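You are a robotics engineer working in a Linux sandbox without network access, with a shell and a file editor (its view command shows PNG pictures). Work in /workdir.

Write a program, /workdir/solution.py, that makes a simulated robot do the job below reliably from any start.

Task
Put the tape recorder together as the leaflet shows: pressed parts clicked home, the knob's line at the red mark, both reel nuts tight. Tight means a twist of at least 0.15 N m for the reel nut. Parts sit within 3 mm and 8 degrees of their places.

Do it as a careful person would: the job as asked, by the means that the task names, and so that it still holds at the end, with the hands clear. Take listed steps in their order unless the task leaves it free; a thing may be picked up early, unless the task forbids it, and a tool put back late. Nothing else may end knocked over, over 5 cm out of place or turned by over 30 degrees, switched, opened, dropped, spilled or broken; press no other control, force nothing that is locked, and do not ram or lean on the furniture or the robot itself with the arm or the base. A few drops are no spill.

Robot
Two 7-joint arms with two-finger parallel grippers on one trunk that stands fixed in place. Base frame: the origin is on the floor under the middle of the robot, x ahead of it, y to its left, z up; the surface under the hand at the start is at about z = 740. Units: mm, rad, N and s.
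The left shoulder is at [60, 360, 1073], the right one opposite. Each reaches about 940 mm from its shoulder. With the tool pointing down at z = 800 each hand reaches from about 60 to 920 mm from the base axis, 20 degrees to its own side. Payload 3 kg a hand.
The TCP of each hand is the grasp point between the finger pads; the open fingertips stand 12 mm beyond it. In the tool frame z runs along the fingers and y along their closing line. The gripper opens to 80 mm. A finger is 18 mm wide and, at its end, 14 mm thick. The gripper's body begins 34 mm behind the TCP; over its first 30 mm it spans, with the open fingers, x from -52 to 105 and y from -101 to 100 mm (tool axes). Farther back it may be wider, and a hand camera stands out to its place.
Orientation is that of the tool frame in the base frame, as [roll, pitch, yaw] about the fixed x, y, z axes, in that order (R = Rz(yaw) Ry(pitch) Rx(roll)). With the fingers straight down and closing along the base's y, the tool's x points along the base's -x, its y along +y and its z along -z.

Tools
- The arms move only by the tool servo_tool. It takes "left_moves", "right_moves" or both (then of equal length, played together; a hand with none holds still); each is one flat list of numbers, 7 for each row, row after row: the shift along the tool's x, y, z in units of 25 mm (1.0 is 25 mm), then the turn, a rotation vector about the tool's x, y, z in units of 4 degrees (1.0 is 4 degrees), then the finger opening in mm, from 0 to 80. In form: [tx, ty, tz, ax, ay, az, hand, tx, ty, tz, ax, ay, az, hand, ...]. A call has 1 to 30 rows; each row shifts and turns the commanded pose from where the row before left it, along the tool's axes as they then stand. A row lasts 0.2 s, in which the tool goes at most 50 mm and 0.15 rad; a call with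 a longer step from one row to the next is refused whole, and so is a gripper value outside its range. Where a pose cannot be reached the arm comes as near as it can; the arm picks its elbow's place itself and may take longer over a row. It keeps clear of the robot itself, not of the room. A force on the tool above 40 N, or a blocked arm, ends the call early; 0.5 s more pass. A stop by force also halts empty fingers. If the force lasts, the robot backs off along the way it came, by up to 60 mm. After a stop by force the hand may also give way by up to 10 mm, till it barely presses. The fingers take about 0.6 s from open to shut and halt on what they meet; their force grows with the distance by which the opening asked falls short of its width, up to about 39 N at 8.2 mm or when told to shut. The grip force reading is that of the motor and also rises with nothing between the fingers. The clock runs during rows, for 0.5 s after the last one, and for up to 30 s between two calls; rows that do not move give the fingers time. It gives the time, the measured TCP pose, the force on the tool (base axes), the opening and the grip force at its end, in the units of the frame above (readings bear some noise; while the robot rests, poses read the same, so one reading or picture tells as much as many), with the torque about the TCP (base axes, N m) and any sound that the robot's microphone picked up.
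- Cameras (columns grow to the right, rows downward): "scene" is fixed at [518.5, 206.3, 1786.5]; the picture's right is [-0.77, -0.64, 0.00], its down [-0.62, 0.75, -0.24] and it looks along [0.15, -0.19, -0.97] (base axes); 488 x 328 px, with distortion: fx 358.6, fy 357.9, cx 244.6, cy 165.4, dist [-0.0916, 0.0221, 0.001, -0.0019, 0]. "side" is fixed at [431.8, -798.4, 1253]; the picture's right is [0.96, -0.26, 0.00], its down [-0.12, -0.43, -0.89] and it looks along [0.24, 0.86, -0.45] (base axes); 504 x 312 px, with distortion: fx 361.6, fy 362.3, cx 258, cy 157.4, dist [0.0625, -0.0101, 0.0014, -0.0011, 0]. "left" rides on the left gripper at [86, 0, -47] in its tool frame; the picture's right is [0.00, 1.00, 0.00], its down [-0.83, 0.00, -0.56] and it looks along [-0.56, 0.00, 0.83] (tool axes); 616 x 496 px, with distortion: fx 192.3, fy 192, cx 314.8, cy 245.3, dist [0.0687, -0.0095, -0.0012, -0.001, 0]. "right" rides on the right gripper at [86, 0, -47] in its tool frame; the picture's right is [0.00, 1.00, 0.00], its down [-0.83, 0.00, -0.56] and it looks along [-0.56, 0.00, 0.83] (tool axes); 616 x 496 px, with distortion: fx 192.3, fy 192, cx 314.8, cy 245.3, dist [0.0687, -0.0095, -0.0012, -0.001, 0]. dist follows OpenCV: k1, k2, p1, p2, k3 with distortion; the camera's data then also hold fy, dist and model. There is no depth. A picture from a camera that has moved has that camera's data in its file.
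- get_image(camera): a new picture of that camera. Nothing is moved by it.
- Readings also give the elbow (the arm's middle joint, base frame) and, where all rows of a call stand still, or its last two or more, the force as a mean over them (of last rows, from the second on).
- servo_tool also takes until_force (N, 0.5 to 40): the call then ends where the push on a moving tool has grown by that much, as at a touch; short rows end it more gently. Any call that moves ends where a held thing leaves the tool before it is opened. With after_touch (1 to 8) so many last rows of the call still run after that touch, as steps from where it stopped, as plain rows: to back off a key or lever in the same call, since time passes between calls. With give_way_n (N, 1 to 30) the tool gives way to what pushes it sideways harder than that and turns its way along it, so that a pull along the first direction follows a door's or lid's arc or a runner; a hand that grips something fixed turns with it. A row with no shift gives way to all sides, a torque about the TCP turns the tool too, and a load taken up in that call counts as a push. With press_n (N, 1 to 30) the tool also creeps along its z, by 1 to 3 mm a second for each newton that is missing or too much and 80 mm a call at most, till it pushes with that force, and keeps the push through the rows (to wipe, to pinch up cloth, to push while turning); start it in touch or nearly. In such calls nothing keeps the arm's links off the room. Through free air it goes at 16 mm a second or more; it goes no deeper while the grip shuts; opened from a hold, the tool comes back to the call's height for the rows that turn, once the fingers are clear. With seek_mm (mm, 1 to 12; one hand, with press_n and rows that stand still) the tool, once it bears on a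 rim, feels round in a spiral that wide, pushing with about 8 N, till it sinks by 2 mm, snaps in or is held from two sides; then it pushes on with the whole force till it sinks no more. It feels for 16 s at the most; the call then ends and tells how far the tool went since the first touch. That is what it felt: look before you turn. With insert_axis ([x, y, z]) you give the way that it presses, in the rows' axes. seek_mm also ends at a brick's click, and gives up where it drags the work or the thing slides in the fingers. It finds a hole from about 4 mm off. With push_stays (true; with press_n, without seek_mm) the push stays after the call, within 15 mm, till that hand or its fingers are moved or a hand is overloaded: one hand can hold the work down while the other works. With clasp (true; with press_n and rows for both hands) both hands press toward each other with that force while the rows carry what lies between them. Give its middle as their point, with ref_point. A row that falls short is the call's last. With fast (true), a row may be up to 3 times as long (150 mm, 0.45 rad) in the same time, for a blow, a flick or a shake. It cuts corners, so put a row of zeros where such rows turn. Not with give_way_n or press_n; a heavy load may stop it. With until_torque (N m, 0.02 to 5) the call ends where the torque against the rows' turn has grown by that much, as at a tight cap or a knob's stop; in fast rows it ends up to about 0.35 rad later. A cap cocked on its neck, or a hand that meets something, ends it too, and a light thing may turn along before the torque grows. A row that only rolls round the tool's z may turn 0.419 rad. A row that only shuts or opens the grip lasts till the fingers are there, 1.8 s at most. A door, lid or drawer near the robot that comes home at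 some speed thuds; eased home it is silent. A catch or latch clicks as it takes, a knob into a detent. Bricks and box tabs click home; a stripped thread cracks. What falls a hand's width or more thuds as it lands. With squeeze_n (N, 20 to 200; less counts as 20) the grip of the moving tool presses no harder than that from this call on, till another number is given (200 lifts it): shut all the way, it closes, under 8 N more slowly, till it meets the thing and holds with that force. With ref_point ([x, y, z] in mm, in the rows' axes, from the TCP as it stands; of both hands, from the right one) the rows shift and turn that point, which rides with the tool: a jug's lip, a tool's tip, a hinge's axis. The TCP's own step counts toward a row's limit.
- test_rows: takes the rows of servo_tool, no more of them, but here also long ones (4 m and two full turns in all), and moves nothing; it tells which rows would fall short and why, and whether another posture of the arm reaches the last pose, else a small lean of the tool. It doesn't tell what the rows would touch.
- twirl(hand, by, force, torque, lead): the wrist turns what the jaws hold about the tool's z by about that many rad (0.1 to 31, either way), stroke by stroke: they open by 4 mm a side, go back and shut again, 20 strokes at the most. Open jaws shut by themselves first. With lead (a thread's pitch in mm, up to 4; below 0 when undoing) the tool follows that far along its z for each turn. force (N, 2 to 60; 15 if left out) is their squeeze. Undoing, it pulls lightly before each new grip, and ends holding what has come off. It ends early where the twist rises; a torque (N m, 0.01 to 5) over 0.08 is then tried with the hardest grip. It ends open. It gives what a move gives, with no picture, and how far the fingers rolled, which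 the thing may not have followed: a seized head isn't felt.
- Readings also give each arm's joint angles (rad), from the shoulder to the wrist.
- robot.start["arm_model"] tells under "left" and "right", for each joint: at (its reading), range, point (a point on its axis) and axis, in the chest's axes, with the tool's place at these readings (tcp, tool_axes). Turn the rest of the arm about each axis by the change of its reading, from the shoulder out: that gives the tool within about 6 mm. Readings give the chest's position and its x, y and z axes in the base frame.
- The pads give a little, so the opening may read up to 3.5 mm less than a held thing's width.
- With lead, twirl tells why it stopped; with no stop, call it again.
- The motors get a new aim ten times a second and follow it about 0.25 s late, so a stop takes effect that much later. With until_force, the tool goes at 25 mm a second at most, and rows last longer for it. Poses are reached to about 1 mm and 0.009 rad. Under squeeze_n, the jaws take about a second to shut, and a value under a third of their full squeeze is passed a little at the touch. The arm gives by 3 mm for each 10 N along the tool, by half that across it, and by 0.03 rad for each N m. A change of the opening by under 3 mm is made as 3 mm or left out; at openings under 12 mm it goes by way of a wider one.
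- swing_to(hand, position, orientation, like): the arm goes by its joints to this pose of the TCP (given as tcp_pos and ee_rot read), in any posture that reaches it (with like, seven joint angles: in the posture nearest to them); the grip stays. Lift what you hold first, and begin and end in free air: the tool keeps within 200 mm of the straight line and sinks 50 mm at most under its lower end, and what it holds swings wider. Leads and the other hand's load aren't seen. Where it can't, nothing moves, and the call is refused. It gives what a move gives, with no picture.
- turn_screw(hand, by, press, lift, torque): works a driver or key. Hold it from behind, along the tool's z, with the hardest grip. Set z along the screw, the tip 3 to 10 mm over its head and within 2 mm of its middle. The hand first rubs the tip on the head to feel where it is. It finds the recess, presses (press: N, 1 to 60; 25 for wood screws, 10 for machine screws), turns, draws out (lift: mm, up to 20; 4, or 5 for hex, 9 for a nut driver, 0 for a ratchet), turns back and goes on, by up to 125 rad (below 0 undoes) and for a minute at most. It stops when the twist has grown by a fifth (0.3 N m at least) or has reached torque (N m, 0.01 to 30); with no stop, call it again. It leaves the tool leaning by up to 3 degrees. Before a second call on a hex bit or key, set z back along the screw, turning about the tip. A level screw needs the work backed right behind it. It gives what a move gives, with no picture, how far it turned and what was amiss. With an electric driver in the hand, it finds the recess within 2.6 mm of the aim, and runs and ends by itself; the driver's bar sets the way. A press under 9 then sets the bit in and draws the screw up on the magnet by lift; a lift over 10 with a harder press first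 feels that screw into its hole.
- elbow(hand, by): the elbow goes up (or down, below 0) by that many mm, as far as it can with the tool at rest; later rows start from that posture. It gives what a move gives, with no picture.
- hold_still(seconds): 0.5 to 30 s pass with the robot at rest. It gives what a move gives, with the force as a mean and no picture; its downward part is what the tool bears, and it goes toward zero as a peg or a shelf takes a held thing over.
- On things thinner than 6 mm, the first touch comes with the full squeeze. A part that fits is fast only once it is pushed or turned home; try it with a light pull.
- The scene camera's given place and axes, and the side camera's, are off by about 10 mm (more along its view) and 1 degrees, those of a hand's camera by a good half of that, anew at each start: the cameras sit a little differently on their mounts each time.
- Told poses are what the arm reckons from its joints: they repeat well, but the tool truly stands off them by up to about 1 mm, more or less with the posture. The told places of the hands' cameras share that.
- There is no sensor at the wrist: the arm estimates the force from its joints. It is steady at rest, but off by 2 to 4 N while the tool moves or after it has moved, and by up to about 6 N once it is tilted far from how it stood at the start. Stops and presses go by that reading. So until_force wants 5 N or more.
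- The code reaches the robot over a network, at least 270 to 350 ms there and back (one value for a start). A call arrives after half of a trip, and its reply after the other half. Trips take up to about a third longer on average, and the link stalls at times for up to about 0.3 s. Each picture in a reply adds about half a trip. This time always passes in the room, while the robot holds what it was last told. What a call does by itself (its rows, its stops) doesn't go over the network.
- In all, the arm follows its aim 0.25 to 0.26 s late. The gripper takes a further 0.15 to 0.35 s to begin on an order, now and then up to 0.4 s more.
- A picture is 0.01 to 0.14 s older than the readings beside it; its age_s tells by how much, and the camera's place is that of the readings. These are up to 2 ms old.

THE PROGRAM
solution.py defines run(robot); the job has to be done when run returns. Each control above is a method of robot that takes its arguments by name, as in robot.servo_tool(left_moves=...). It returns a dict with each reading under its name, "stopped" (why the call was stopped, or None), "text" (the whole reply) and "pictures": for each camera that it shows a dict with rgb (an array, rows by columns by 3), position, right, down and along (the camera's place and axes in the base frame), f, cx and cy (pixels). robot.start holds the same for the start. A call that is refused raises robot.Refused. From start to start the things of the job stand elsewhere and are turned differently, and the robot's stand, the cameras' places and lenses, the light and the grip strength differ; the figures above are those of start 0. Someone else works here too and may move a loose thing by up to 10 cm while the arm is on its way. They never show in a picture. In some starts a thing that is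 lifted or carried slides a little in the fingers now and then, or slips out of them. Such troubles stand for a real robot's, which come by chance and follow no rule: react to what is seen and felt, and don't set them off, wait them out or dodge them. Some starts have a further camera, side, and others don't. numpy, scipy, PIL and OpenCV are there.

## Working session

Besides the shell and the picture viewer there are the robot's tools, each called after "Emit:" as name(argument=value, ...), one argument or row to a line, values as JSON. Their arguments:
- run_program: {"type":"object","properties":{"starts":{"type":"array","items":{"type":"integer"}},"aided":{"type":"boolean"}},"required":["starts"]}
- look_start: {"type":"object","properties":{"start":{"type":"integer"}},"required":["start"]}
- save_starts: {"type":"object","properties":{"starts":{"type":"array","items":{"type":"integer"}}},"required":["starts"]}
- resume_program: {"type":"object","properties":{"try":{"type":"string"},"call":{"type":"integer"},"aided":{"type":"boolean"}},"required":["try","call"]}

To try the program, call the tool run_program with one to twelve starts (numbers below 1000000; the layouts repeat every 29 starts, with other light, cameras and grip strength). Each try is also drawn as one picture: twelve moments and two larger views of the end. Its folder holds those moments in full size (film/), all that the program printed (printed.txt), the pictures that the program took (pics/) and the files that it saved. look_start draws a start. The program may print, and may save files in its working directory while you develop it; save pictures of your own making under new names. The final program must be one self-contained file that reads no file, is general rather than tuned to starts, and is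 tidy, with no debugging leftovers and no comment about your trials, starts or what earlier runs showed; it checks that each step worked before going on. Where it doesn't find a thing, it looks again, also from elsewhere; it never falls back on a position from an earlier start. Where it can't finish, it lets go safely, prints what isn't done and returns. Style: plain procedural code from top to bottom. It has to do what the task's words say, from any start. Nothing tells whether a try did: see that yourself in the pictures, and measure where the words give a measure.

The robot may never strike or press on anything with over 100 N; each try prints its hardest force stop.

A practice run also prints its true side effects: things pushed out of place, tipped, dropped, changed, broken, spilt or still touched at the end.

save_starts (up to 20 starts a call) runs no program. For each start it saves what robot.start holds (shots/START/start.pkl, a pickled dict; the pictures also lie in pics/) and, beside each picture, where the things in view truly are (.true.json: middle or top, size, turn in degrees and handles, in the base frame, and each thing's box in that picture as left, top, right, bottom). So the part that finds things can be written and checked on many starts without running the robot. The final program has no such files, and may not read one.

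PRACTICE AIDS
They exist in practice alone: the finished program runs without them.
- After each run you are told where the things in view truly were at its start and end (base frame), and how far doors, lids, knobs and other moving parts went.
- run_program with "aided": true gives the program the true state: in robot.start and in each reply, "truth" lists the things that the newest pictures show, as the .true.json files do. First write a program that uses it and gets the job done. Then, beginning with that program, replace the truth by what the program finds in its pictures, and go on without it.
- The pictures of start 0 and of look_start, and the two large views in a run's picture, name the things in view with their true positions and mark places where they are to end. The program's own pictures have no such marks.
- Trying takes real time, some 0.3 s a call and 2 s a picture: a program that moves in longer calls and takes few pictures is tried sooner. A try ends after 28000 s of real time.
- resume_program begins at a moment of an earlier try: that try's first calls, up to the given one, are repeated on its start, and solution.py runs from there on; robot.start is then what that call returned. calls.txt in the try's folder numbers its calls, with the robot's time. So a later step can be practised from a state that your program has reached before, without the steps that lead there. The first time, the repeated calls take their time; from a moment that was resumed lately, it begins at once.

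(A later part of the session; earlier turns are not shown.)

Emit:
run_program(
  starts=[1,3,5,7,8,10,21,22,25,26,27,19],
  aided=true,
)

```text
start 1: the program ran to its end; ended at 29 s after 25 calls; force stops 0; side effects: none; picture: runs/017_start1/film.png
truly, at the start (base frame, mm): tape recorder middle [883.0, 26.0, 792.0], turned -97.0 degrees; reel platter middle [687.0, -28.0, 745.0], turned 81.0 degrees; full reel middle [838.0, -261.0, 746.0], turned -91.0 degrees; guide roller middle [626.0, 254.0, 747.0], turned -25.0 degrees; reel platter middle [620.0, -167.0, 745.0], turned 149.0 degrees; empty reel middle [799.0, 283.0, 746.0], turned -74.0 degrees; guide roller middle [564.0, 141.0, 747.0], turned -174.0 degrees; pinch roller middle [600.0, 316.0, 747.0], turned 28.0 degrees; reel nut middle [674.0, 248.0, 748.0], turned 142.0 degrees; reel nut middle [590.0, -270.0, 748.0], turned 162.0 degrees; roller cap middle [697.0, 49.0, 746.0], turned -88.0 degrees; roller cap middle [764.0, -174.0, 746.0], turned -102.0 degrees; roller cap middle [692.0, -224.0, 746.0], turned 145.0 degrees; head block middle [616.0, 112.0, 749.0], turned -74.0 degrees; head cover middle [726.0, -293.0, 752.0], turned -157.0 degrees; speed knob middle [698.0, -167.0, 748.0], turned 93.0 degrees
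truly, at the end (base frame, mm): tape recorder middle [883.0, 26.0, 792.0], turned -97.0 degrees; reel platter middle [687.0, -28.0, 745.0], turned 81.0 degrees; full reel middle [838.0, -261.0, 746.0], turned -91.0 degrees; guide roller middle [626.0, 254.0, 747.0], turned -25.0 degrees; reel platter middle [620.0, -167.0, 745.0], turned 149.0 degrees; empty reel middle [799.0, 283.0, 746.0], turned -74.0 degrees; guide roller middle [564.0, 141.0, 747.0], turned -174.0 degrees; pinch roller middle [600.0, 316.0, 747.0], turned 28.0 degrees; reel nut middle [674.0, 248.0, 748.0], turned 142.0 degrees; reel nut middle [590.0, -270.0, 748.0], turned 162.0 degrees; roller cap middle [697.0, 49.0, 746.0], turned -88.0 degrees; roller cap middle [764.0, -174.0, 746.0], turned -102.0 degrees; roller cap middle [692.0, -224.0, 746.0], turned 145.0 degrees; head block middle [616.0, 112.0, 749.0], turned -74.0 degrees; head cover middle [726.0, -293.0, 752.0], turned -157.0 degrees; speed knob middle [698.0, -167.0, 748.0], turned 93.0 degrees
nd 0.0 rad; no clear posture reaches the last pose from here)', 'left hand would fall short': 'row 2 (row 2: the arm is stretched; short by 77.0 mm and 0.0 rad; no clear posture reaches the last pose from here)', 'truth': [{'name': 'tape recorder', 'centre': [883.0, 26.0, 792.0], 'size': [290.0, 220.0, 104.0], 'yaw': -97.0, 'tilt': 0, 'foot_top_z': [740.0, 844.0]}, {'name': 'reel platter', 'centre': [687.0, -28.0, 745.0], 'size': [54.0, 54.0, 10.0], 'yaw': 81.0, 'tilt': 0, 'foot_top_z': [740.0, 750.0]}, {'name': 'full reel', 'centre': [838.0, -261.0, 746.0], 'size': [126.0, 126.0, 12.0], 'yaw': -91.0, 'tilt': 0, 'foot_top_z': [740.0, 751.0]}, {'name': 'guide roller', 'centre': [626.0, 254.0, 747.0], 'size': [18.0, 17.0, 14.0], 'yaw': -25.0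, 'tilt': 0, 'foot_top_z': [740.0, 754.0]}, {'name': 'reel platter', 'centre': [620.0, -167.0, 745.0], 'size': [54.0, 54.0, 10.0], 'yaw': 149.0, 'tilt': 0, 'foot_top_z': [740.0, 750.0]}, {'name': 'empty reel', 'centre': [799.0, 283.0, 746.0], 'size': [126.0, 126.0, 12.0], 'yaw': -74.0, 'tilt': 0, 'foot_top_z': [740.0, 751.0]}, {'name': 'guide roller', 'centre': [564.0, 141.0, 747.0], 'size': [18.0, 17.0, 14.0], 'yaw': -174.0, 'tilt': 0, 'foot_top_z': [740.0, 754.0]}, {'name': 'pinch roller', 'centre': [600.0, 316.0, 747.0], 'size': [28.0, 28.0, 14.0], 'yaw': 28.0, 'tilt': 0, 'foot_top_z': [740.0, 754.0]}, {'name': 'reel nut', 'centre': [674.0, 248.0, 748.0], 'size': [26.0, 26.0, 16.0], 'yaw': 142.0, 'tilt': 0, 'foot_top_z': [740.0, 756.0]}, {'name': 'reel nut', 'centre': [590.0, -270.0, 748.0], 'size': [26.0, 26.0, 16.0], 'yaw': 162.0, 'tilt': 0, 'foot_top_z': [740.0, 756.0]}, {'name': 'roller cap', 'centre': [697.0, 49.0, 746.0], 'size': [14.0, 14.0, 12.0], 'yaw': -88.0, 'tilt': 0, 'foot_top_z': [740.0, 751.0]}, {'name': 'roller cap', 'centre': [764.0, -174.0, 746.0], 'size': [14.0, 14.0, 12.0], 'yaw': -102.0, 'tilt': 0, 'foot_top_z': [740.0, 751.0]}, {'name': 'roller cap', 'centre': [692.0, -224.0, 746.0], 'size': [14.0, 14.0, 12.0], 'yaw': 145.0, 'tilt': 0, 'foot_top_z': [740.0, 751.0]}, {'name': 'head block', 'centre': [616.0, 112.0, 749.0], 'size': [48.0, 22.0, 19.0], 'yaw': -74.0, 'tilt': 0, 'foot_top_z': [740.0, 759.0]}, {'name': 'head cover', 'centre': [726.0, -293.0, 752.0], 'size': [55.0, 29.0, 24.0], 'yaw': -157.0, 'tilt': 0, 'foot_top_z': [740.0, 764.0]}, {'name': 'speed knob', 'centre': [698.0, -167.0, 748.0], 'size': [22.0, 22.0, 16.0], 'yaw': 93.0, 'tilt': 0, 'foot_top_z': [740.0, 756.0]}], 'pictures': {}}

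start 3: the program ran to its end; ended at 29 s after 25 calls; force stops 0; side effects: none; picture: runs/017_start3/film.png
truly, at the start (base frame, mm): tape recorder middle [871.0, 13.0, 792.0], turned -90.0 degrees; reel platter middle [931.0, 247.0, 745.0], turned 119.0 degrees; full reel middle [854.0, -268.0, 746.0], turned -25.0 degrees; guide roller middle [661.0, 162.0, 747.0], turned 30.0 degrees; reel platter middle [710.0, -109.0, 745.0], turned -80.0 degrees; empty reel middle [780.0, 247.0, 746.0], turned -85.0 degrees; guide roller middle [724.0, 142.0, 747.0], turned -75.0 degrees; pinch roller middle [601.0, 170.0, 747.0], turned -22.0 degrees; reel nut middle [675.0, 303.0, 748.0], turned -83.0 degrees; reel nut middle [709.0, -279.0, 748.0], turned 128.0 degrees; roller cap middle [730.0, -226.0, 746.0], turned -169.0 degrees; roller cap middle [727.0, 26.0, 746.0], turned -19.0 degrees; roller cap middle [659.0, -51.0, 746.0], turned 59.0 degrees; head block middle [618.0, 297.0, 749.0], turned 146.0 degrees; head cover middle [645.0, 13.0, 752.0], turned 167.0 degrees; speed knob middle [718.0, -29.0, 748.0], turned -111.0 degrees
truly, at the end (base frame, mm): tape recorder middle [871.0, 13.0, 792.0], turned -90.0 degrees; reel platter middle [931.0, 247.0, 745.0], turned 119.0 degrees; full reel middle [854.0, -268.0, 746.0], turned -25.0 degrees; guide roller middle [661.0, 162.0, 747.0], turned 30.0 degrees; reel platter middle [710.0, -109.0, 745.0], turned -80.0 degrees; empty reel middle [780.0, 247.0, 746.0], turned -85.0 degrees; guide roller middle [724.0, 142.0, 747.0], turned -75.0 degrees; pinch roller middle [601.0, 170.0, 747.0], turned -22.0 degrees; reel nut middle [675.0, 303.0, 748.0], turned -83.0 degrees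; reel nut middle [709.0, -279.0, 748.0], turned 128.0 degrees; roller cap middle [730.0, -226.0, 746.0], turned -169.0 degrees; roller cap middle [727.0, 26.0, 746.0], turned -19.0 degrees; roller cap middle [659.0, -51.0, 746.0], turned 59.0 degrees; head block middle [618.0, 297.0, 749.0], turned 146.0 degrees; head cover middle [645.0, 13.0, 752.0], turned 167.0 degrees; speed knob middle [718.0, -29.0, 748.0], turned -111.0 degrees
mm and 0.0 rad; no clear posture reaches the last pose from here)', 'left hand would fall short': 'row 2 (row 2: the arm is stretched; short by 79.0 mm and 0.0 rad; no clear posture reaches the last pose from here)', 'truth': [{'name': 'tape recorder', 'centre': [871.0, 13.0, 792.0], 'size': [290.0, 220.0, 104.0], 'yaw': -90.0, 'tilt': 0, 'foot_top_z': [740.0, 844.0]}, {'name': 'reel platter', 'centre': [931.0, 247.0, 745.0], 'size': [54.0, 54.0, 10.0], 'yaw': 119.0, 'tilt': 0, 'foot_top_z': [740.0, 750.0]}, {'name': 'full reel', 'centre': [854.0, -268.0, 746.0], 'size': [126.0, 126.0, 12.0], 'yaw': -25.0, 'tilt': 0, 'foot_top_z': [740.0, 751.0]}, {'name': 'guide roller', 'centre': [661.0, 162.0, 747.0], 'size': [18.0, 17.0, 14.0], 'yaw': 30.0, 'tilt': 0, 'foot_top_z': [740.0, 754.0]}, {'name': 'reel platter', 'centre': [710.0, -109.0, 745.0], 'size': [54.0, 54.0, 10.0], 'yaw': -80.0, 'tilt': 0, 'foot_top_z': [740.0, 750.0]}, {'name': 'empty reel', 'centre': [780.0, 247.0, 746.0], 'size': [126.0, 126.0, 12.0], 'yaw': -85.0, 'tilt': 0, 'foot_top_z': [740.0, 751.0]}, {'name': 'guide roller', 'centre': [724.0, 142.0, 747.0], 'size': [18.0, 17.0, 14.0], 'yaw': -75.0, 'tilt': 0, 'foot_top_z': [740.0, 754.0]}, {'name': 'pinch roller', 'centre': [601.0, 170.0, 747.0], 'size': [28.0, 28.0, 14.0], 'yaw': -22.0, 'tilt': 0, 'foot_top_z': [740.0, 754.0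]}, {'name': 'reel nut', 'centre': [675.0, 303.0, 748.0], 'size': [26.0, 26.0, 16.0], 'yaw': -83.0, 'tilt': 0, 'foot_top_z': [740.0, 756.0]}, {'name': 'reel nut', 'centre': [709.0, -279.0, 748.0], 'size': [26.0, 26.0, 16.0], 'yaw': 128.0, 'tilt': 0, 'foot_top_z': [740.0, 756.0]}, {'name': 'roller cap', 'centre': [730.0, -226.0, 746.0], 'size': [14.0, 14.0, 12.0], 'yaw': -169.0, 'tilt': 0, 'foot_top_z': [740.0, 751.0]}, {'name': 'roller cap', 'centre': [727.0, 26.0, 746.0], 'size': [14.0, 14.0, 12.0], 'yaw': -19.0, 'tilt': 0, 'foot_top_z': [740.0, 751.0]}, {'name': 'roller cap', 'centre': [659.0, -51.0, 746.0], 'size': [14.0, 14.0, 12.0], 'yaw': 59.0, 'tilt': 0, 'foot_top_z': [740.0, 751.0]}, {'name': 'head block', 'centre': [618.0, 297.0, 749.0], 'size': [48.0, 22.0, 19.0], 'yaw': 146.0, 'tilt': 0, 'foot_top_z': [740.0, 759.0]}, {'name': 'head cover', 'centre': [645.0, 13.0, 752.0], 'size': [55.0, 29.0, 24.0], 'yaw': 167.0, 'tilt': 0, 'foot_top_z': [740.0, 764.0]}, {'name': 'speed knob', 'centre': [718.0, -29.0, 748.0], 'size': [22.0, 22.0, 16.0], 'yaw': -111.0, 'tilt': 0, 'foot_top_z': [740.0, 756.0]}], 'pictures': {}}

start 5: the program ran to its end; ended at 31 s after 25 calls; force stops 0; side effects: none; picture: runs/017_start5/film.png
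truly, at the start (base frame, mm): tape recorder middle [864.0, 65.0, 792.0], turned -89.0 degrees; reel platter middle [899.0, 307.0, 745.0], turned 148.0 degrees; full reel middle [830.0, -227.0, 746.0], turned -122.0 degrees; guide roller middle [755.0, 248.0, 747.0], turned -53.0 degrees; reel platter middle [601.0, 49.0, 745.0], turned 105.0 degrees; empty reel middle [749.0, 368.0, 746.0], turned 177.0 degrees; guide roller middle [646.0, 380.0, 747.0], turned 155.0 degrees; pinch roller middle [605.0, -110.0, 747.0], turned 83.0 degrees; reel nut middle [640.0, 319.0, 748.0], turned 113.0 degrees; reel nut middle [602.0, -185.0, 748.0], turned -71.0 degrees; roller cap middle [696.0, -266.0, 746.0], turned -168.0 degrees; roller cap middle [651.0, -168.0, 746.0], turned -136.0 degrees; roller cap middle [684.0, 5.0, 746.0], turned -18.0 degrees; head block middle [633.0, 157.0, 749.0], turned 81.0 degrees; head cover middle [702.0, 154.0, 752.0], turned -130.0 degrees; speed knob middle [712.0, -136.0, 748.0], turned 31.0 degrees
truly, at the end (base frame, mm): tape recorder middle [864.0, 65.0, 792.0], turned -89.0 degrees; reel platter middle [899.0, 307.0, 745.0], turned 148.0 degrees; full reel middle [830.0, -227.0, 746.0], turned -122.0 degrees; guide roller middle [755.0, 248.0, 747.0], turned -53.0 degrees; reel platter middle [601.0, 49.0, 745.0], turned 105.0 degrees; empty reel middle [749.0, 368.0, 746.0], turned 177.0 degrees; guide roller middle [646.0, 380.0, 747.0], turned 155.0 degrees; pinch roller middle [605.0, -110.0, 747.0], turned 83.0 degrees; reel nut middle [640.0, 319.0, 748.0], turned 113.0 degrees; reel nut middle [602.0, -185.0, 748.0], turned -71.0 degrees; roller cap middle [696.0, -266.0, 746.0], turned -168.0 degrees; roller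 cap middle [651.0, -168.0, 746.0], turned -136.0 degrees; roller cap middle [684.0, 5.0, 746.0], turned -18.0 degrees; head block middle [633.0, 157.0, 749.0], turned 81.0 degrees; head cover middle [702.0, 154.0, 752.0], turned -130.0 degrees; speed knob middle [712.0, -136.0, 748.0], turned 31.0 degrees
 and 0.0 rad; no clear posture reaches the last pose from here)', 'left hand would fall short': 'row 2 (row 2: the arm is stretched; short by 75.0 mm and 0.0 rad; no clear posture reaches the last pose from here)', 'truth': [{'name': 'tape recorder', 'centre': [864.0, 65.0, 792.0], 'size': [290.0, 220.0, 104.0], 'yaw': -89.0, 'tilt': 0, 'foot_top_z': [740.0, 844.0]}, {'name': 'reel platter', 'centre': [899.0, 307.0, 745.0], 'size': [54.0, 54.0, 10.0], 'yaw': 148.0, 'tilt': 0, 'foot_top_z': [740.0, 750.0]}, {'name': 'full reel', 'centre': [830.0, -227.0, 746.0], 'size': [126.0, 126.0, 12.0], 'yaw': -122.0, 'tilt': 0, 'foot_top_z': [740.0, 751.0]}, {'name': 'guide roller', 'centre': [755.0, 248.0, 747.0], 'size': [18.0, 17.0, 14.0], 'yaw': -53.0, 'tilt': 0, 'foot_top_z': [740.0, 754.0]}, {'name': 'reel platter', 'centre': [601.0, 49.0, 745.0], 'size': [54.0, 54.0, 10.0], 'yaw': 105.0, 'tilt': 0, 'foot_top_z': [740.0, 750.0]}, {'name': 'empty reel', 'centre': [749.0, 368.0, 746.0], 'size': [126.0, 126.0, 12.0], 'yaw': 177.0, 'tilt': 0, 'foot_top_z': [740.0, 751.0]}, {'name': 'guide roller', 'centre': [646.0, 380.0, 747.0], 'size': [18.0, 17.0, 14.0], 'yaw': 155.0, 'tilt': 0, 'foot_top_z': [740.0, 754.0]}, {'name': 'pinch roller', 'centre': [605.0, -110.0, 747.0], 'size': [28.0, 28.0, 14.0], 'yaw': 83.0, 'tilt': 0, 'foot_top_z': [740.0, 754.0]}, {'name': 'reel nut', 'centre': [640.0, 319.0, 748.0], 'size': [26.0, 26.0, 16.0], 'yaw': 113.0, 'tilt': 0, 'foot_top_z': [740.0,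 756.0]}, {'name': 'reel nut', 'centre': [602.0, -185.0, 748.0], 'size': [26.0, 26.0, 16.0], 'yaw': -71.0, 'tilt': 0, 'foot_top_z': [740.0, 756.0]}, {'name': 'roller cap', 'centre': [696.0, -266.0, 746.0], 'size': [14.0, 14.0, 12.0], 'yaw': -168.0, 'tilt': 0, 'foot_top_z': [740.0, 751.0]}, {'name': 'roller cap', 'centre': [651.0, -168.0, 746.0], 'size': [14.0, 14.0, 12.0], 'yaw': -136.0, 'tilt': 0, 'foot_top_z': [740.0, 751.0]}, {'name': 'roller cap', 'centre': [684.0, 5.0, 746.0], 'size': [14.0, 14.0, 12.0], 'yaw': -18.0, 'tilt': 0, 'foot_top_z': [740.0, 751.0]}, {'name': 'head block', 'centre': [633.0, 157.0, 749.0], 'size': [48.0, 22.0, 19.0], 'yaw': 81.0, 'tilt': 0, 'foot_top_z': [740.0, 759.0]}, {'name': 'head cover', 'centre': [702.0, 154.0, 752.0], 'size': [55.0, 29.0, 24.0], 'yaw': -130.0, 'tilt': 0, 'foot_top_z': [740.0, 764.0]}, {'name': 'speed knob', 'centre': [712.0, -136.0, 748.0], 'size': [22.0, 22.0, 16.0], 'yaw': 31.0, 'tilt': 0, 'foot_top_z': [740.0, 756.0]}], 'pictures': {}}

start 7: the program ran to its end; ended at 31 s after 25 calls; force stops 0; side effects: none; picture: runs/017_start7/film.png
truly, at the start (base frame, mm): tape recorder middle [879.0, -55.0, 792.0], turned 92.0 degrees; reel platter middle [675.0, 201.0, 745.0], turned -115.0 degrees; full reel middle [738.0, -322.0, 746.0], turned -176.0 degrees; guide roller middle [596.0, 141.0, 747.0], turned 164.0 degrees; reel platter middle [676.0, 70.0, 745.0], turned -140.0 degrees; empty reel middle [885.0, 208.0, 746.0], turned -86.0 degrees; guide roller middle [658.0, -126.0, 747.0], turned 10.0 degrees; pinch roller middle [700.0, -39.0, 747.0], turned -39.0 degrees; reel nut middle [732.0, 272.0, 748.0], turned 132.0 degrees; reel nut middle [623.0, -276.0, 748.0],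 turned 115.0 degrees; roller cap middle [733.0, -154.0, 746.0], turned -109.0 degrees; roller cap middle [712.0, -112.0, 746.0], turned -105.0 degrees; roller cap middle [687.0, -171.0, 746.0], turned 157.0 degrees; head block middle [625.0, 279.0, 749.0], turned -34.0 degrees; head cover middle [584.0, -145.0, 752.0], turned 130.0 degrees; speed knob middle [600.0, -40.0, 748.0], turned -177.0 degrees
truly, at the end (base frame, mm): tape recorder middle [879.0, -55.0, 792.0], turned 92.0 degrees; reel platter middle [675.0, 201.0, 745.0], turned -115.0 degrees; full reel middle [738.0, -322.0, 746.0], turned -176.0 degrees; guide roller middle [596.0, 141.0, 747.0], turned 164.0 degrees; reel platter middle [676.0, 70.0, 745.0], turned -140.0 degrees; empty reel middle [885.0, 208.0, 746.0], turned -86.0 degrees; guide roller middle [658.0, -126.0, 747.0], turned 10.0 degrees; pinch roller middle [700.0, -39.0, 747.0], turned -39.0 degrees; reel nut middle [732.0, 272.0, 748.0], turned 132.0 degrees; reel nut middle [623.0, -276.0, 748.0], turned 115.0 degrees; roller cap middle [733.0, -154.0, 746.0], turned -109.0 degrees; roller cap middle [712.0, -112.0, 746.0], turned -105.0 degrees; roller cap middle [687.0, -171.0, 746.0], turned 157.0 degrees; head block middle [625.0, 279.0, 749.0], turned -34.0 degrees; head cover middle [584.0, -145.0, 752.0], turned 130.0 degrees; speed knob middle [600.0, -40.0, 748.0], turned -177.0 degrees
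0 rad; no clear posture reaches the last pose from here)', 'left hand would fall short': 'row 2 (row 2: the arm is stretched; short by 90.0 mm and 0.0 rad; no clear posture reaches the last pose from here)', 'truth': [{'name': 'tape recorder', 'centre': [879.0, -55.0, 792.0], 'size': [290.0, 220.0, 104.0], 'yaw': 92.0, 'tilt': 0, 'foot_top_z': [740.0, 844.0]}, {'name': 'reel platter', 'centre': [675.0, 201.0, 745.0], 'size': [54.0, 54.0, 10.0], 'yaw': -115.0, 'tilt': 0, 'foot_top_z': [740.0, 750.0]}, {'name': 'full reel', 'centre': [738.0, -322.0, 746.0], 'size': [126.0, 126.0, 12.0], 'yaw': -176.0, 'tilt': 0, 'foot_top_z': [740.0, 751.0]}, {'name': 'guide roller', 'centre': [596.0, 141.0, 747.0], 'size': [18.0, 17.0, 14.0], 'yaw': 164.0, 'tilt': 0, 'foot_top_z': [740.0, 754.0]}, {'name': 'reel platter', 'centre': [676.0, 70.0, 745.0], 'size': [54.0, 54.0, 10.0], 'yaw': -140.0, 'tilt': 0, 'foot_top_z': [740.0, 750.0]}, {'name': 'empty reel', 'centre': [885.0, 208.0, 746.0], 'size': [126.0, 126.0, 12.0], 'yaw': -86.0, 'tilt': 0, 'foot_top_z': [740.0, 751.0]}, {'name': 'guide roller', 'centre': [658.0, -126.0, 747.0], 'size': [18.0, 17.0, 14.0], 'yaw': 10.0, 'tilt': 0, 'foot_top_z': [740.0, 754.0]}, {'name': 'pinch roller', 'centre': [700.0, -39.0, 747.0], 'size': [28.0, 28.0, 14.0], 'yaw': -39.0, 'tilt': 0, 'foot_top_z': [740.0, 754.0]}, {'name': 'reel nut', 'centre': [732.0, 272.0, 748.0], 'size': [26.0, 26.0, 16.0], 'yaw': 132.0, 'tilt': 0, 'foot_top_z': [740.0, 756.0]}, {'name': 'reel nut', 'centre': [623.0, -276.0, 748.0], 'size': [26.0, 26.0, 16.0], 'yaw': 115.0, 'tilt': 0, 'foot_top_z': [740.0, 756.0]}, {'name': 'roller cap', 'centre': [733.0, -154.0, 746.0], 'size': [14.0, 14.0, 12.0], 'yaw': -109.0, 'tilt': 0, 'foot_top_z': [740.0, 751.0]}, {'name': 'roller cap',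 'centre': [712.0, -112.0, 746.0], 'size': [14.0, 14.0, 12.0], 'yaw': -105.0, 'tilt': 0, 'foot_top_z': [740.0, 751.0]}, {'name': 'roller cap', 'centre': [687.0, -171.0, 746.0], 'size': [14.0, 14.0, 12.0], 'yaw': 157.0, 'tilt': 0, 'foot_top_z': [740.0, 751.0]}, {'name': 'head block', 'centre': [625.0, 279.0, 749.0], 'size': [48.0, 22.0, 19.0], 'yaw': -34.0, 'tilt': 0, 'foot_top_z': [740.0, 759.0]}, {'name': 'head cover', 'centre': [584.0, -145.0, 752.0], 'size': [55.0, 29.0, 24.0], 'yaw': 130.0, 'tilt': 0, 'foot_top_z': [740.0, 764.0]}, {'name': 'speed knob', 'centre': [600.0, -40.0, 748.0], 'size': [22.0, 22.0, 16.0], 'yaw': -177.0, 'tilt': 0, 'foot_top_z': [740.0, 756.0]}], 'pictures': {}}

start 8: the program ran to its end; ended at 31 s after 25 calls; force stops 0; side effects: none; picture: runs/017_start8/film.png
truly, at the start (base frame, mm): tape recorder middle [894.0, 115.0, 792.0], turned -88.0 degrees; reel platter middle [610.0, 322.0, 745.0], turned -110.0 degrees; full reel middle [870.0, -140.0, 746.0], turned -155.0 degrees; guide roller middle [676.0, 86.0, 747.0], turned -10.0 degrees; reel platter middle [649.0, -83.0, 745.0], turned -74.0 degrees; empty reel middle [808.0, 358.0, 746.0], turned -90.0 degrees; guide roller middle [723.0, 152.0, 747.0], turned -104.0 degrees; pinch roller middle [617.0, 398.0, 747.0], turned 99.0 degrees; reel nut middle [692.0, 338.0, 748.0], turned -132.0 degrees; reel nut middle [714.0, -100.0, 748.0], turned 76.0 degrees; roller cap middle [651.0, -206.0, 746.0], turned 22.0 degrees; roller cap middle [713.0, 247.0, 746.0], turned -58.0 degrees; roller cap middle [597.0, 132.0, 746.0], turned -75.0 degrees; head block middle [640.0, 226.0, 749.0], turned -80.0 degrees; head cover middle [742.0, -206.0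, 752.0], turned -57.0 degrees; speed knob middle [635.0, 96.0, 748.0], turned -106.0 degrees
truly, at the end (base frame, mm): tape recorder middle [894.0, 115.0, 792.0], turned -88.0 degrees; reel platter middle [610.0, 322.0, 745.0], turned -110.0 degrees; full reel middle [870.0, -140.0, 746.0], turned -155.0 degrees; guide roller middle [676.0, 86.0, 747.0], turned -10.0 degrees; reel platter middle [649.0, -83.0, 745.0], turned -74.0 degrees; empty reel middle [808.0, 358.0, 746.0], turned -90.0 degrees; guide roller middle [723.0, 152.0, 747.0], turned -104.0 degrees; pinch roller middle [617.0, 398.0, 747.0], turned 99.0 degrees; reel nut middle [692.0, 338.0, 748.0], turned -132.0 degrees; reel nut middle [714.0, -100.0, 748.0], turned 76.0 degrees; roller cap middle [651.0, -206.0, 746.0], turned 22.0 degrees; roller cap middle [713.0, 247.0, 746.0], turned -58.0 degrees; roller cap middle [597.0, 132.0, 746.0], turned -75.0 degrees; head block middle [640.0, 226.0, 749.0], turned -80.0 degrees; head cover middle [742.0, -206.0, 752.0], turned -57.0 degrees; speed knob middle [635.0, 96.0, 748.0], turned -106.0 degrees
and 0.0 rad; no clear posture reaches the last pose from here)', 'left hand would fall short': 'row 2 (row 2: the arm is stretched; short by 75.0 mm and 0.0 rad; no clear posture reaches the last pose from here)', 'truth': [{'name': 'tape recorder', 'centre': [894.0, 115.0, 792.0], 'size': [290.0, 220.0, 104.0], 'yaw': -88.0, 'tilt': 0, 'foot_top_z': [740.0, 844.0]}, {'name': 'reel platter', 'centre': [610.0, 322.0, 745.0], 'size': [54.0, 54.0, 10.0], 'yaw': -110.0, 'tilt': 0, 'foot_top_z': [740.0, 750.0]}, {'name': 'full reel', 'centre': [870.0, -140.0, 746.0], 'size': [126.0, 126.0, 12.0], 'yaw': -155.0, 'tilt': 0, 'foot_top_z': [740.0, 751.0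]}, {'name': 'guide roller', 'centre': [676.0, 86.0, 747.0], 'size': [18.0, 17.0, 14.0], 'yaw': -10.0, 'tilt': 0, 'foot_top_z': [740.0, 754.0]}, {'name': 'reel platter', 'centre': [649.0, -83.0, 745.0], 'size': [54.0, 54.0, 10.0], 'yaw': -74.0, 'tilt': 0, 'foot_top_z': [740.0, 750.0]}, {'name': 'empty reel', 'centre': [808.0, 358.0, 746.0], 'size': [126.0, 126.0, 12.0], 'yaw': -90.0, 'tilt': 0, 'foot_top_z': [740.0, 751.0]}, {'name': 'guide roller', 'centre': [723.0, 152.0, 747.0], 'size': [18.0, 17.0, 14.0], 'yaw': -104.0, 'tilt': 0, 'foot_top_z': [740.0, 754.0]}, {'name': 'pinch roller', 'centre': [617.0, 398.0, 747.0], 'size': [28.0, 28.0, 14.0], 'yaw': 99.0, 'tilt': 0, 'foot_top_z': [740.0, 754.0]}, {'name': 'reel nut', 'centre': [692.0, 338.0, 748.0], 'size': [26.0, 26.0, 16.0], 'yaw': -132.0, 'tilt': 0, 'foot_top_z': [740.0, 756.0]}, {'name': 'reel nut', 'centre': [714.0, -100.0, 748.0], 'size': [26.0, 26.0, 16.0], 'yaw': 76.0, 'tilt': 0, 'foot_top_z': [740.0, 756.0]}, {'name': 'roller cap', 'centre': [651.0, -206.0, 746.0], 'size': [14.0, 14.0, 12.0], 'yaw': 22.0, 'tilt': 0, 'foot_top_z': [740.0, 751.0]}, {'name': 'roller cap', 'centre': [713.0, 247.0, 746.0], 'size': [14.0, 14.0, 12.0], 'yaw': -58.0, 'tilt': 0, 'foot_top_z': [740.0, 751.0]}, {'name': 'roller cap', 'centre': [597.0, 132.0, 746.0], 'size': [14.0, 14.0, 12.0], 'yaw': -75.0, 'tilt': 0, 'foot_top_z': [740.0, 751.0]}, {'name': 'head block', 'centre': [640.0, 226.0, 749.0], 'size': [48.0, 22.0, 19.0], 'yaw': -80.0, 'tilt': 0, 'foot_top_z': [740.0, 759.0]}, {'name': 'head cover', 'centre': [742.0, -206.0, 752.0], 'size': [55.0, 29.0, 24.0], 'yaw': -57.0, 'tilt': 0, 'foot_top_z': [740.0, 764.0]}, {'name': 'speed knob', 'centre': [635.0, 96.0, 748.0], 'size': [22.0, 22.0, 16.0], 'yaw': -106.0, 'tilt': 0, 'foot_top_z':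 [740.0, 756.0]}], 'pictures': {}}

start 10: the program ran to its end; ended at 31 s after 25 calls; force stops 0; side effects: none; picture: runs/017_start10/film.png
truly, at the start (base frame, mm): tape recorder middle [851.0, 79.0, 792.0], turned -93.0 degrees; reel platter middle [666.0, 186.0, 745.0], turned 14.0 degrees; full reel middle [785.0, -180.0, 746.0], turned -102.0 degrees; guide roller middle [633.0, 366.0, 747.0], turned 51.0 degrees; reel platter middle [628.0, -82.0, 745.0], turned 74.0 degrees; empty reel middle [821.0, 314.0, 746.0], turned -94.0 degrees; guide roller middle [614.0, 261.0, 747.0], turned 176.0 degrees; pinch roller middle [659.0, 93.0, 747.0], turned 178.0 degrees; reel nut middle [652.0, 292.0, 748.0], turned -179.0 degrees; reel nut middle [631.0, -259.0, 748.0], turned -19.0 degrees; roller cap middle [703.0, 37.0, 746.0], turned -93.0 degrees; roller cap middle [886.0, -136.0, 746.0], turned 84.0 degrees; roller cap middle [579.0, -142.0, 746.0], turned 121.0 degrees; head block middle [567.0, 350.0, 749.0], turned -68.0 degrees; head cover middle [631.0, 28.0, 752.0], turned -115.0 degrees; speed knob middle [554.0, -46.0, 748.0], turned 88.0 degrees
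truly, at the end (base frame, mm): tape recorder middle [851.0, 79.0, 792.0], turned -93.0 degrees; reel platter middle [666.0, 186.0, 745.0], turned 14.0 degrees; full reel middle [785.0, -180.0, 746.0], turned -102.0 degrees; guide roller middle [633.0, 366.0, 747.0], turned 51.0 degrees; reel platter middle [628.0, -82.0, 745.0], turned 74.0 degrees; empty reel middle [821.0, 314.0, 746.0], turned -94.0 degrees; guide roller middle [614.0, 261.0, 747.0], turned 176.0 degrees; pinch roller middle [659.0, 93.0, 747.0], turned 178.0 degrees; reel nut middle [652.0, 292.0, 748.0], turned -179.0 degrees; reel nut middle [631.0, -259.0, 748.0], turned -19.0 degrees; roller cap middle [703.0, 37.0, 746.0], turned -93.0 degrees; roller cap middle [886.0, -136.0, 746.0], turned 84.0 degrees; roller cap middle [579.0, -142.0, 746.0], turned 121.0 degrees; head block middle [567.0, 350.0, 749.0], turned -68.0 degrees; head cover middle [631.0, 28.0, 752.0], turned -115.0 degrees; speed knob middle [554.0, -46.0, 748.0], turned 88.0 degrees
.0 mm and 0.0 rad; no clear posture reaches the last pose from here)', 'left hand would fall short': 'row 2 (row 2: the arm is stretched; short by 75.0 mm and 0.0 rad; no clear posture reaches the last pose from here)', 'truth': [{'name': 'tape recorder', 'centre': [851.0, 79.0, 792.0], 'size': [290.0, 220.0, 104.0], 'yaw': -93.0, 'tilt': 0, 'foot_top_z': [740.0, 844.0]}, {'name': 'reel platter', 'centre': [666.0, 186.0, 745.0], 'size': [54.0, 54.0, 10.0], 'yaw': 14.0, 'tilt': 0, 'foot_top_z': [740.0, 750.0]}, {'name': 'full reel', 'centre': [785.0, -180.0, 746.0], 'size': [126.0, 126.0, 12.0], 'yaw': -102.0, 'tilt': 0, 'foot_top_z': [740.0, 751.0]}, {'name': 'guide roller', 'centre': [633.0, 366.0, 747.0], 'size': [18.0, 17.0, 14.0], 'yaw':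 51.0, 'tilt': 0, 'foot_top_z': [740.0, 754.0]}, {'name': 'reel platter', 'centre': [628.0, -82.0, 745.0], 'size': [54.0, 54.0, 10.0], 'yaw': 74.0, 'tilt': 0, 'foot_top_z': [740.0, 750.0]}, {'name': 'empty reel', 'centre': [821.0, 314.0, 746.0], 'size': [126.0, 126.0, 12.0], 'yaw': -94.0, 'tilt': 0, 'foot_top_z': [740.0, 751.0]}, {'name': 'guide roller', 'centre': [614.0, 261.0, 747.0], 'size': [18.0, 17.0, 14.0], 'yaw': 176.0, 'tilt': 0, 'foot_top_z': [740.0, 754.0]}, {'name': 'pinch roller', 'centre': [659.0, 93.0, 747.0], 'size': [28.0, 28.0, 14.0], 'yaw': 178.0, 'tilt': 0, 'foot_top_z': [740.0, 754.0]}, {'name': 'reel nut', 'centre': [652.0, 292.0, 748.0], 'size': [26.0, 26.0, 16.0], 'yaw': -179.0, 'tilt': 0, 'foot_top_z': [740.0, 756.0]}, {'name': 'reel nut', 'centre': [631.0, -259.0, 748.0], 'size': [26.0, 26.0, 16.0], 'yaw': -19.0, 'tilt': 0, 'foot_top_z': [740.0, 756.0]}, {'name': 'roller cap', 'centre': [703.0, 37.0, 746.0], 'size': [14.0, 14.0, 12.0], 'yaw': -93.0, 'tilt': 0, 'foot_top_z': [740.0, 751.0]}, {'name': 'roller cap', 'centre': [886.0, -136.0, 746.0], 'size': [14.0, 14.0, 12.0], 'yaw': 84.0, 'tilt': 0, 'foot_top_z': [740.0, 751.0]}, {'name': 'roller cap', 'centre': [579.0, -142.0, 746.0], 'size': [14.0, 14.0, 12.0], 'yaw': 121.0, 'tilt': 0, 'foot_top_z': [740.0, 751.0]}, {'name': 'head block', 'centre': [567.0, 350.0, 749.0], 'size': [48.0, 22.0, 19.0], 'yaw': -68.0, 'tilt': 0, 'foot_top_z': [740.0, 759.0]}, {'name': 'head cover', 'centre': [631.0, 28.0, 752.0], 'size': [55.0, 29.0, 24.0], 'yaw': -115.0, 'tilt': 0, 'foot_top_z': [740.0, 764.0]}, {'name': 'speed knob', 'centre': [554.0, -46.0, 748.0], 'size': [22.0, 22.0, 16.0], 'yaw': 88.0, 'tilt': 0, 'foot_top_z': [740.0, 756.0]}], 'pictures': {}}

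start 21: the program ran to its end; ended at 30 s after 25 calls; force stops 0; side effects: none; picture: runs/017_start21/film.png
truly, at the start (base frame, mm): tape recorder middle [877.0, -24.0, 792.0], turned -83.0 degrees; reel platter middle [576.0, 211.0, 745.0], turned -88.0 degrees; full reel middle [774.0, -274.0, 746.0], turned -11.0 degrees; guide roller middle [600.0, 34.0, 747.0], turned 169.0 degrees; reel platter middle [643.0, -312.0, 745.0], turned -89.0 degrees; empty reel middle [934.0, 233.0, 746.0], turned 77.0 degrees; guide roller middle [655.0, 73.0, 747.0], turned -139.0 degrees; pinch roller middle [585.0, -12.0, 747.0], turned 75.0 degrees; reel nut middle [816.0, 230.0, 748.0], turned 10.0 degrees; reel nut middle [628.0, -147.0, 748.0], turned -147.0 degrees; roller cap middle [656.0, 215.0, 746.0], turned -74.0 degrees; roller cap middle [669.0, -244.0, 746.0], turned 120.0 degrees; roller cap middle [596.0, -78.0, 746.0], turned -135.0 degrees; head block middle [704.0, 265.0, 749.0], turned 6.0 degrees; head cover middle [696.0, -15.0, 752.0], turned -139.0 degrees; speed knob middle [695.0, -84.0, 748.0], turned 143.0 degrees
truly, at the end (base frame, mm): tape recorder middle [877.0, -24.0, 792.0], turned -83.0 degrees; reel platter middle [576.0, 211.0, 745.0], turned -88.0 degrees; full reel middle [774.0, -274.0, 746.0], turned -11.0 degrees; guide roller middle [600.0, 34.0, 747.0], turned 169.0 degrees; reel platter middle [643.0, -312.0, 745.0], turned -89.0 degrees; empty reel middle [934.0, 233.0, 746.0], turned 77.0 degrees; guide roller middle [655.0, 73.0, 747.0], turned -139.0 degrees; pinch roller middle [585.0, -12.0, 747.0], turned 75.0 degrees; reel nut middle [816.0, 230.0, 748.0], turned 10.0 degrees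; reel nut middle [628.0, -147.0, 748.0], turned -147.0 degrees; roller cap middle [656.0, 215.0, 746.0], turned -74.0 degrees; roller cap middle [669.0, -244.0, 746.0], turned 120.0 degrees; roller cap middle [596.0, -78.0, 746.0], turned -135.0 degrees; head block middle [704.0, 265.0, 749.0], turned 6.0 degrees; head cover middle [696.0, -15.0, 752.0], turned -139.0 degrees; speed knob middle [695.0, -84.0, 748.0], turned 143.0 degrees
mm and 0.0 rad; no clear posture reaches the last pose from here)', 'left hand would fall short': 'row 2 (row 2: the arm is stretched; short by 84.0 mm and 0.0 rad; no clear posture reaches the last pose from here)', 'truth': [{'name': 'tape recorder', 'centre': [877.0, -24.0, 792.0], 'size': [290.0, 220.0, 104.0], 'yaw': -83.0, 'tilt': 0, 'foot_top_z': [740.0, 844.0]}, {'name': 'reel platter', 'centre': [576.0, 211.0, 745.0], 'size': [54.0, 54.0, 10.0], 'yaw': -88.0, 'tilt': 0, 'foot_top_z': [740.0, 750.0]}, {'name': 'full reel', 'centre': [774.0, -274.0, 746.0], 'size': [126.0, 126.0, 12.0], 'yaw': -11.0, 'tilt': 0, 'foot_top_z': [740.0, 751.0]}, {'name': 'guide roller', 'centre': [600.0, 34.0, 747.0], 'size': [18.0, 17.0, 14.0], 'yaw': 169.0, 'tilt': 0, 'foot_top_z': [740.0, 754.0]}, {'name': 'reel platter', 'centre': [643.0, -312.0, 745.0], 'size': [54.0, 54.0, 10.0], 'yaw': -89.0, 'tilt': 0, 'foot_top_z': [740.0, 750.0]}, {'name': 'empty reel', 'centre': [934.0, 233.0, 746.0], 'size': [126.0, 126.0, 12.0], 'yaw': 77.0, 'tilt': 0, 'foot_top_z': [740.0, 751.0]}, {'name': 'guide roller', 'centre': [655.0, 73.0, 747.0], 'size': [18.0, 17.0, 14.0], 'yaw': -139.0, 'tilt': 0, 'foot_top_z': [740.0, 754.0]}, {'name': 'pinch roller', 'centre': [585.0, -12.0, 747.0], 'size': [28.0, 28.0, 14.0], 'yaw': 75.0, 'tilt': 0, 'foot_top_z': [740.0, 754.0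]}, {'name': 'reel nut', 'centre': [816.0, 230.0, 748.0], 'size': [26.0, 26.0, 16.0], 'yaw': 10.0, 'tilt': 0, 'foot_top_z': [740.0, 756.0]}, {'name': 'reel nut', 'centre': [628.0, -147.0, 748.0], 'size': [26.0, 26.0, 16.0], 'yaw': -147.0, 'tilt': 0, 'foot_top_z': [740.0, 756.0]}, {'name': 'roller cap', 'centre': [656.0, 215.0, 746.0], 'size': [14.0, 14.0, 12.0], 'yaw': -74.0, 'tilt': 0, 'foot_top_z': [740.0, 751.0]}, {'name': 'roller cap', 'centre': [669.0, -244.0, 746.0], 'size': [14.0, 14.0, 12.0], 'yaw': 120.0, 'tilt': 0, 'foot_top_z': [740.0, 751.0]}, {'name': 'roller cap', 'centre': [596.0, -78.0, 746.0], 'size': [14.0, 14.0, 12.0], 'yaw': -135.0, 'tilt': 0, 'foot_top_z': [740.0, 751.0]}, {'name': 'head block', 'centre': [704.0, 265.0, 749.0], 'size': [48.0, 22.0, 19.0], 'yaw': 6.0, 'tilt': 0, 'foot_top_z': [740.0, 759.0]}, {'name': 'head cover', 'centre': [696.0, -15.0, 752.0], 'size': [55.0, 29.0, 24.0], 'yaw': -139.0, 'tilt': 0, 'foot_top_z': [740.0, 764.0]}, {'name': 'speed knob', 'centre': [695.0, -84.0, 748.0], 'size': [22.0, 22.0, 16.0], 'yaw': 143.0, 'tilt': 0, 'foot_top_z': [740.0, 756.0]}], 'pictures': {}}

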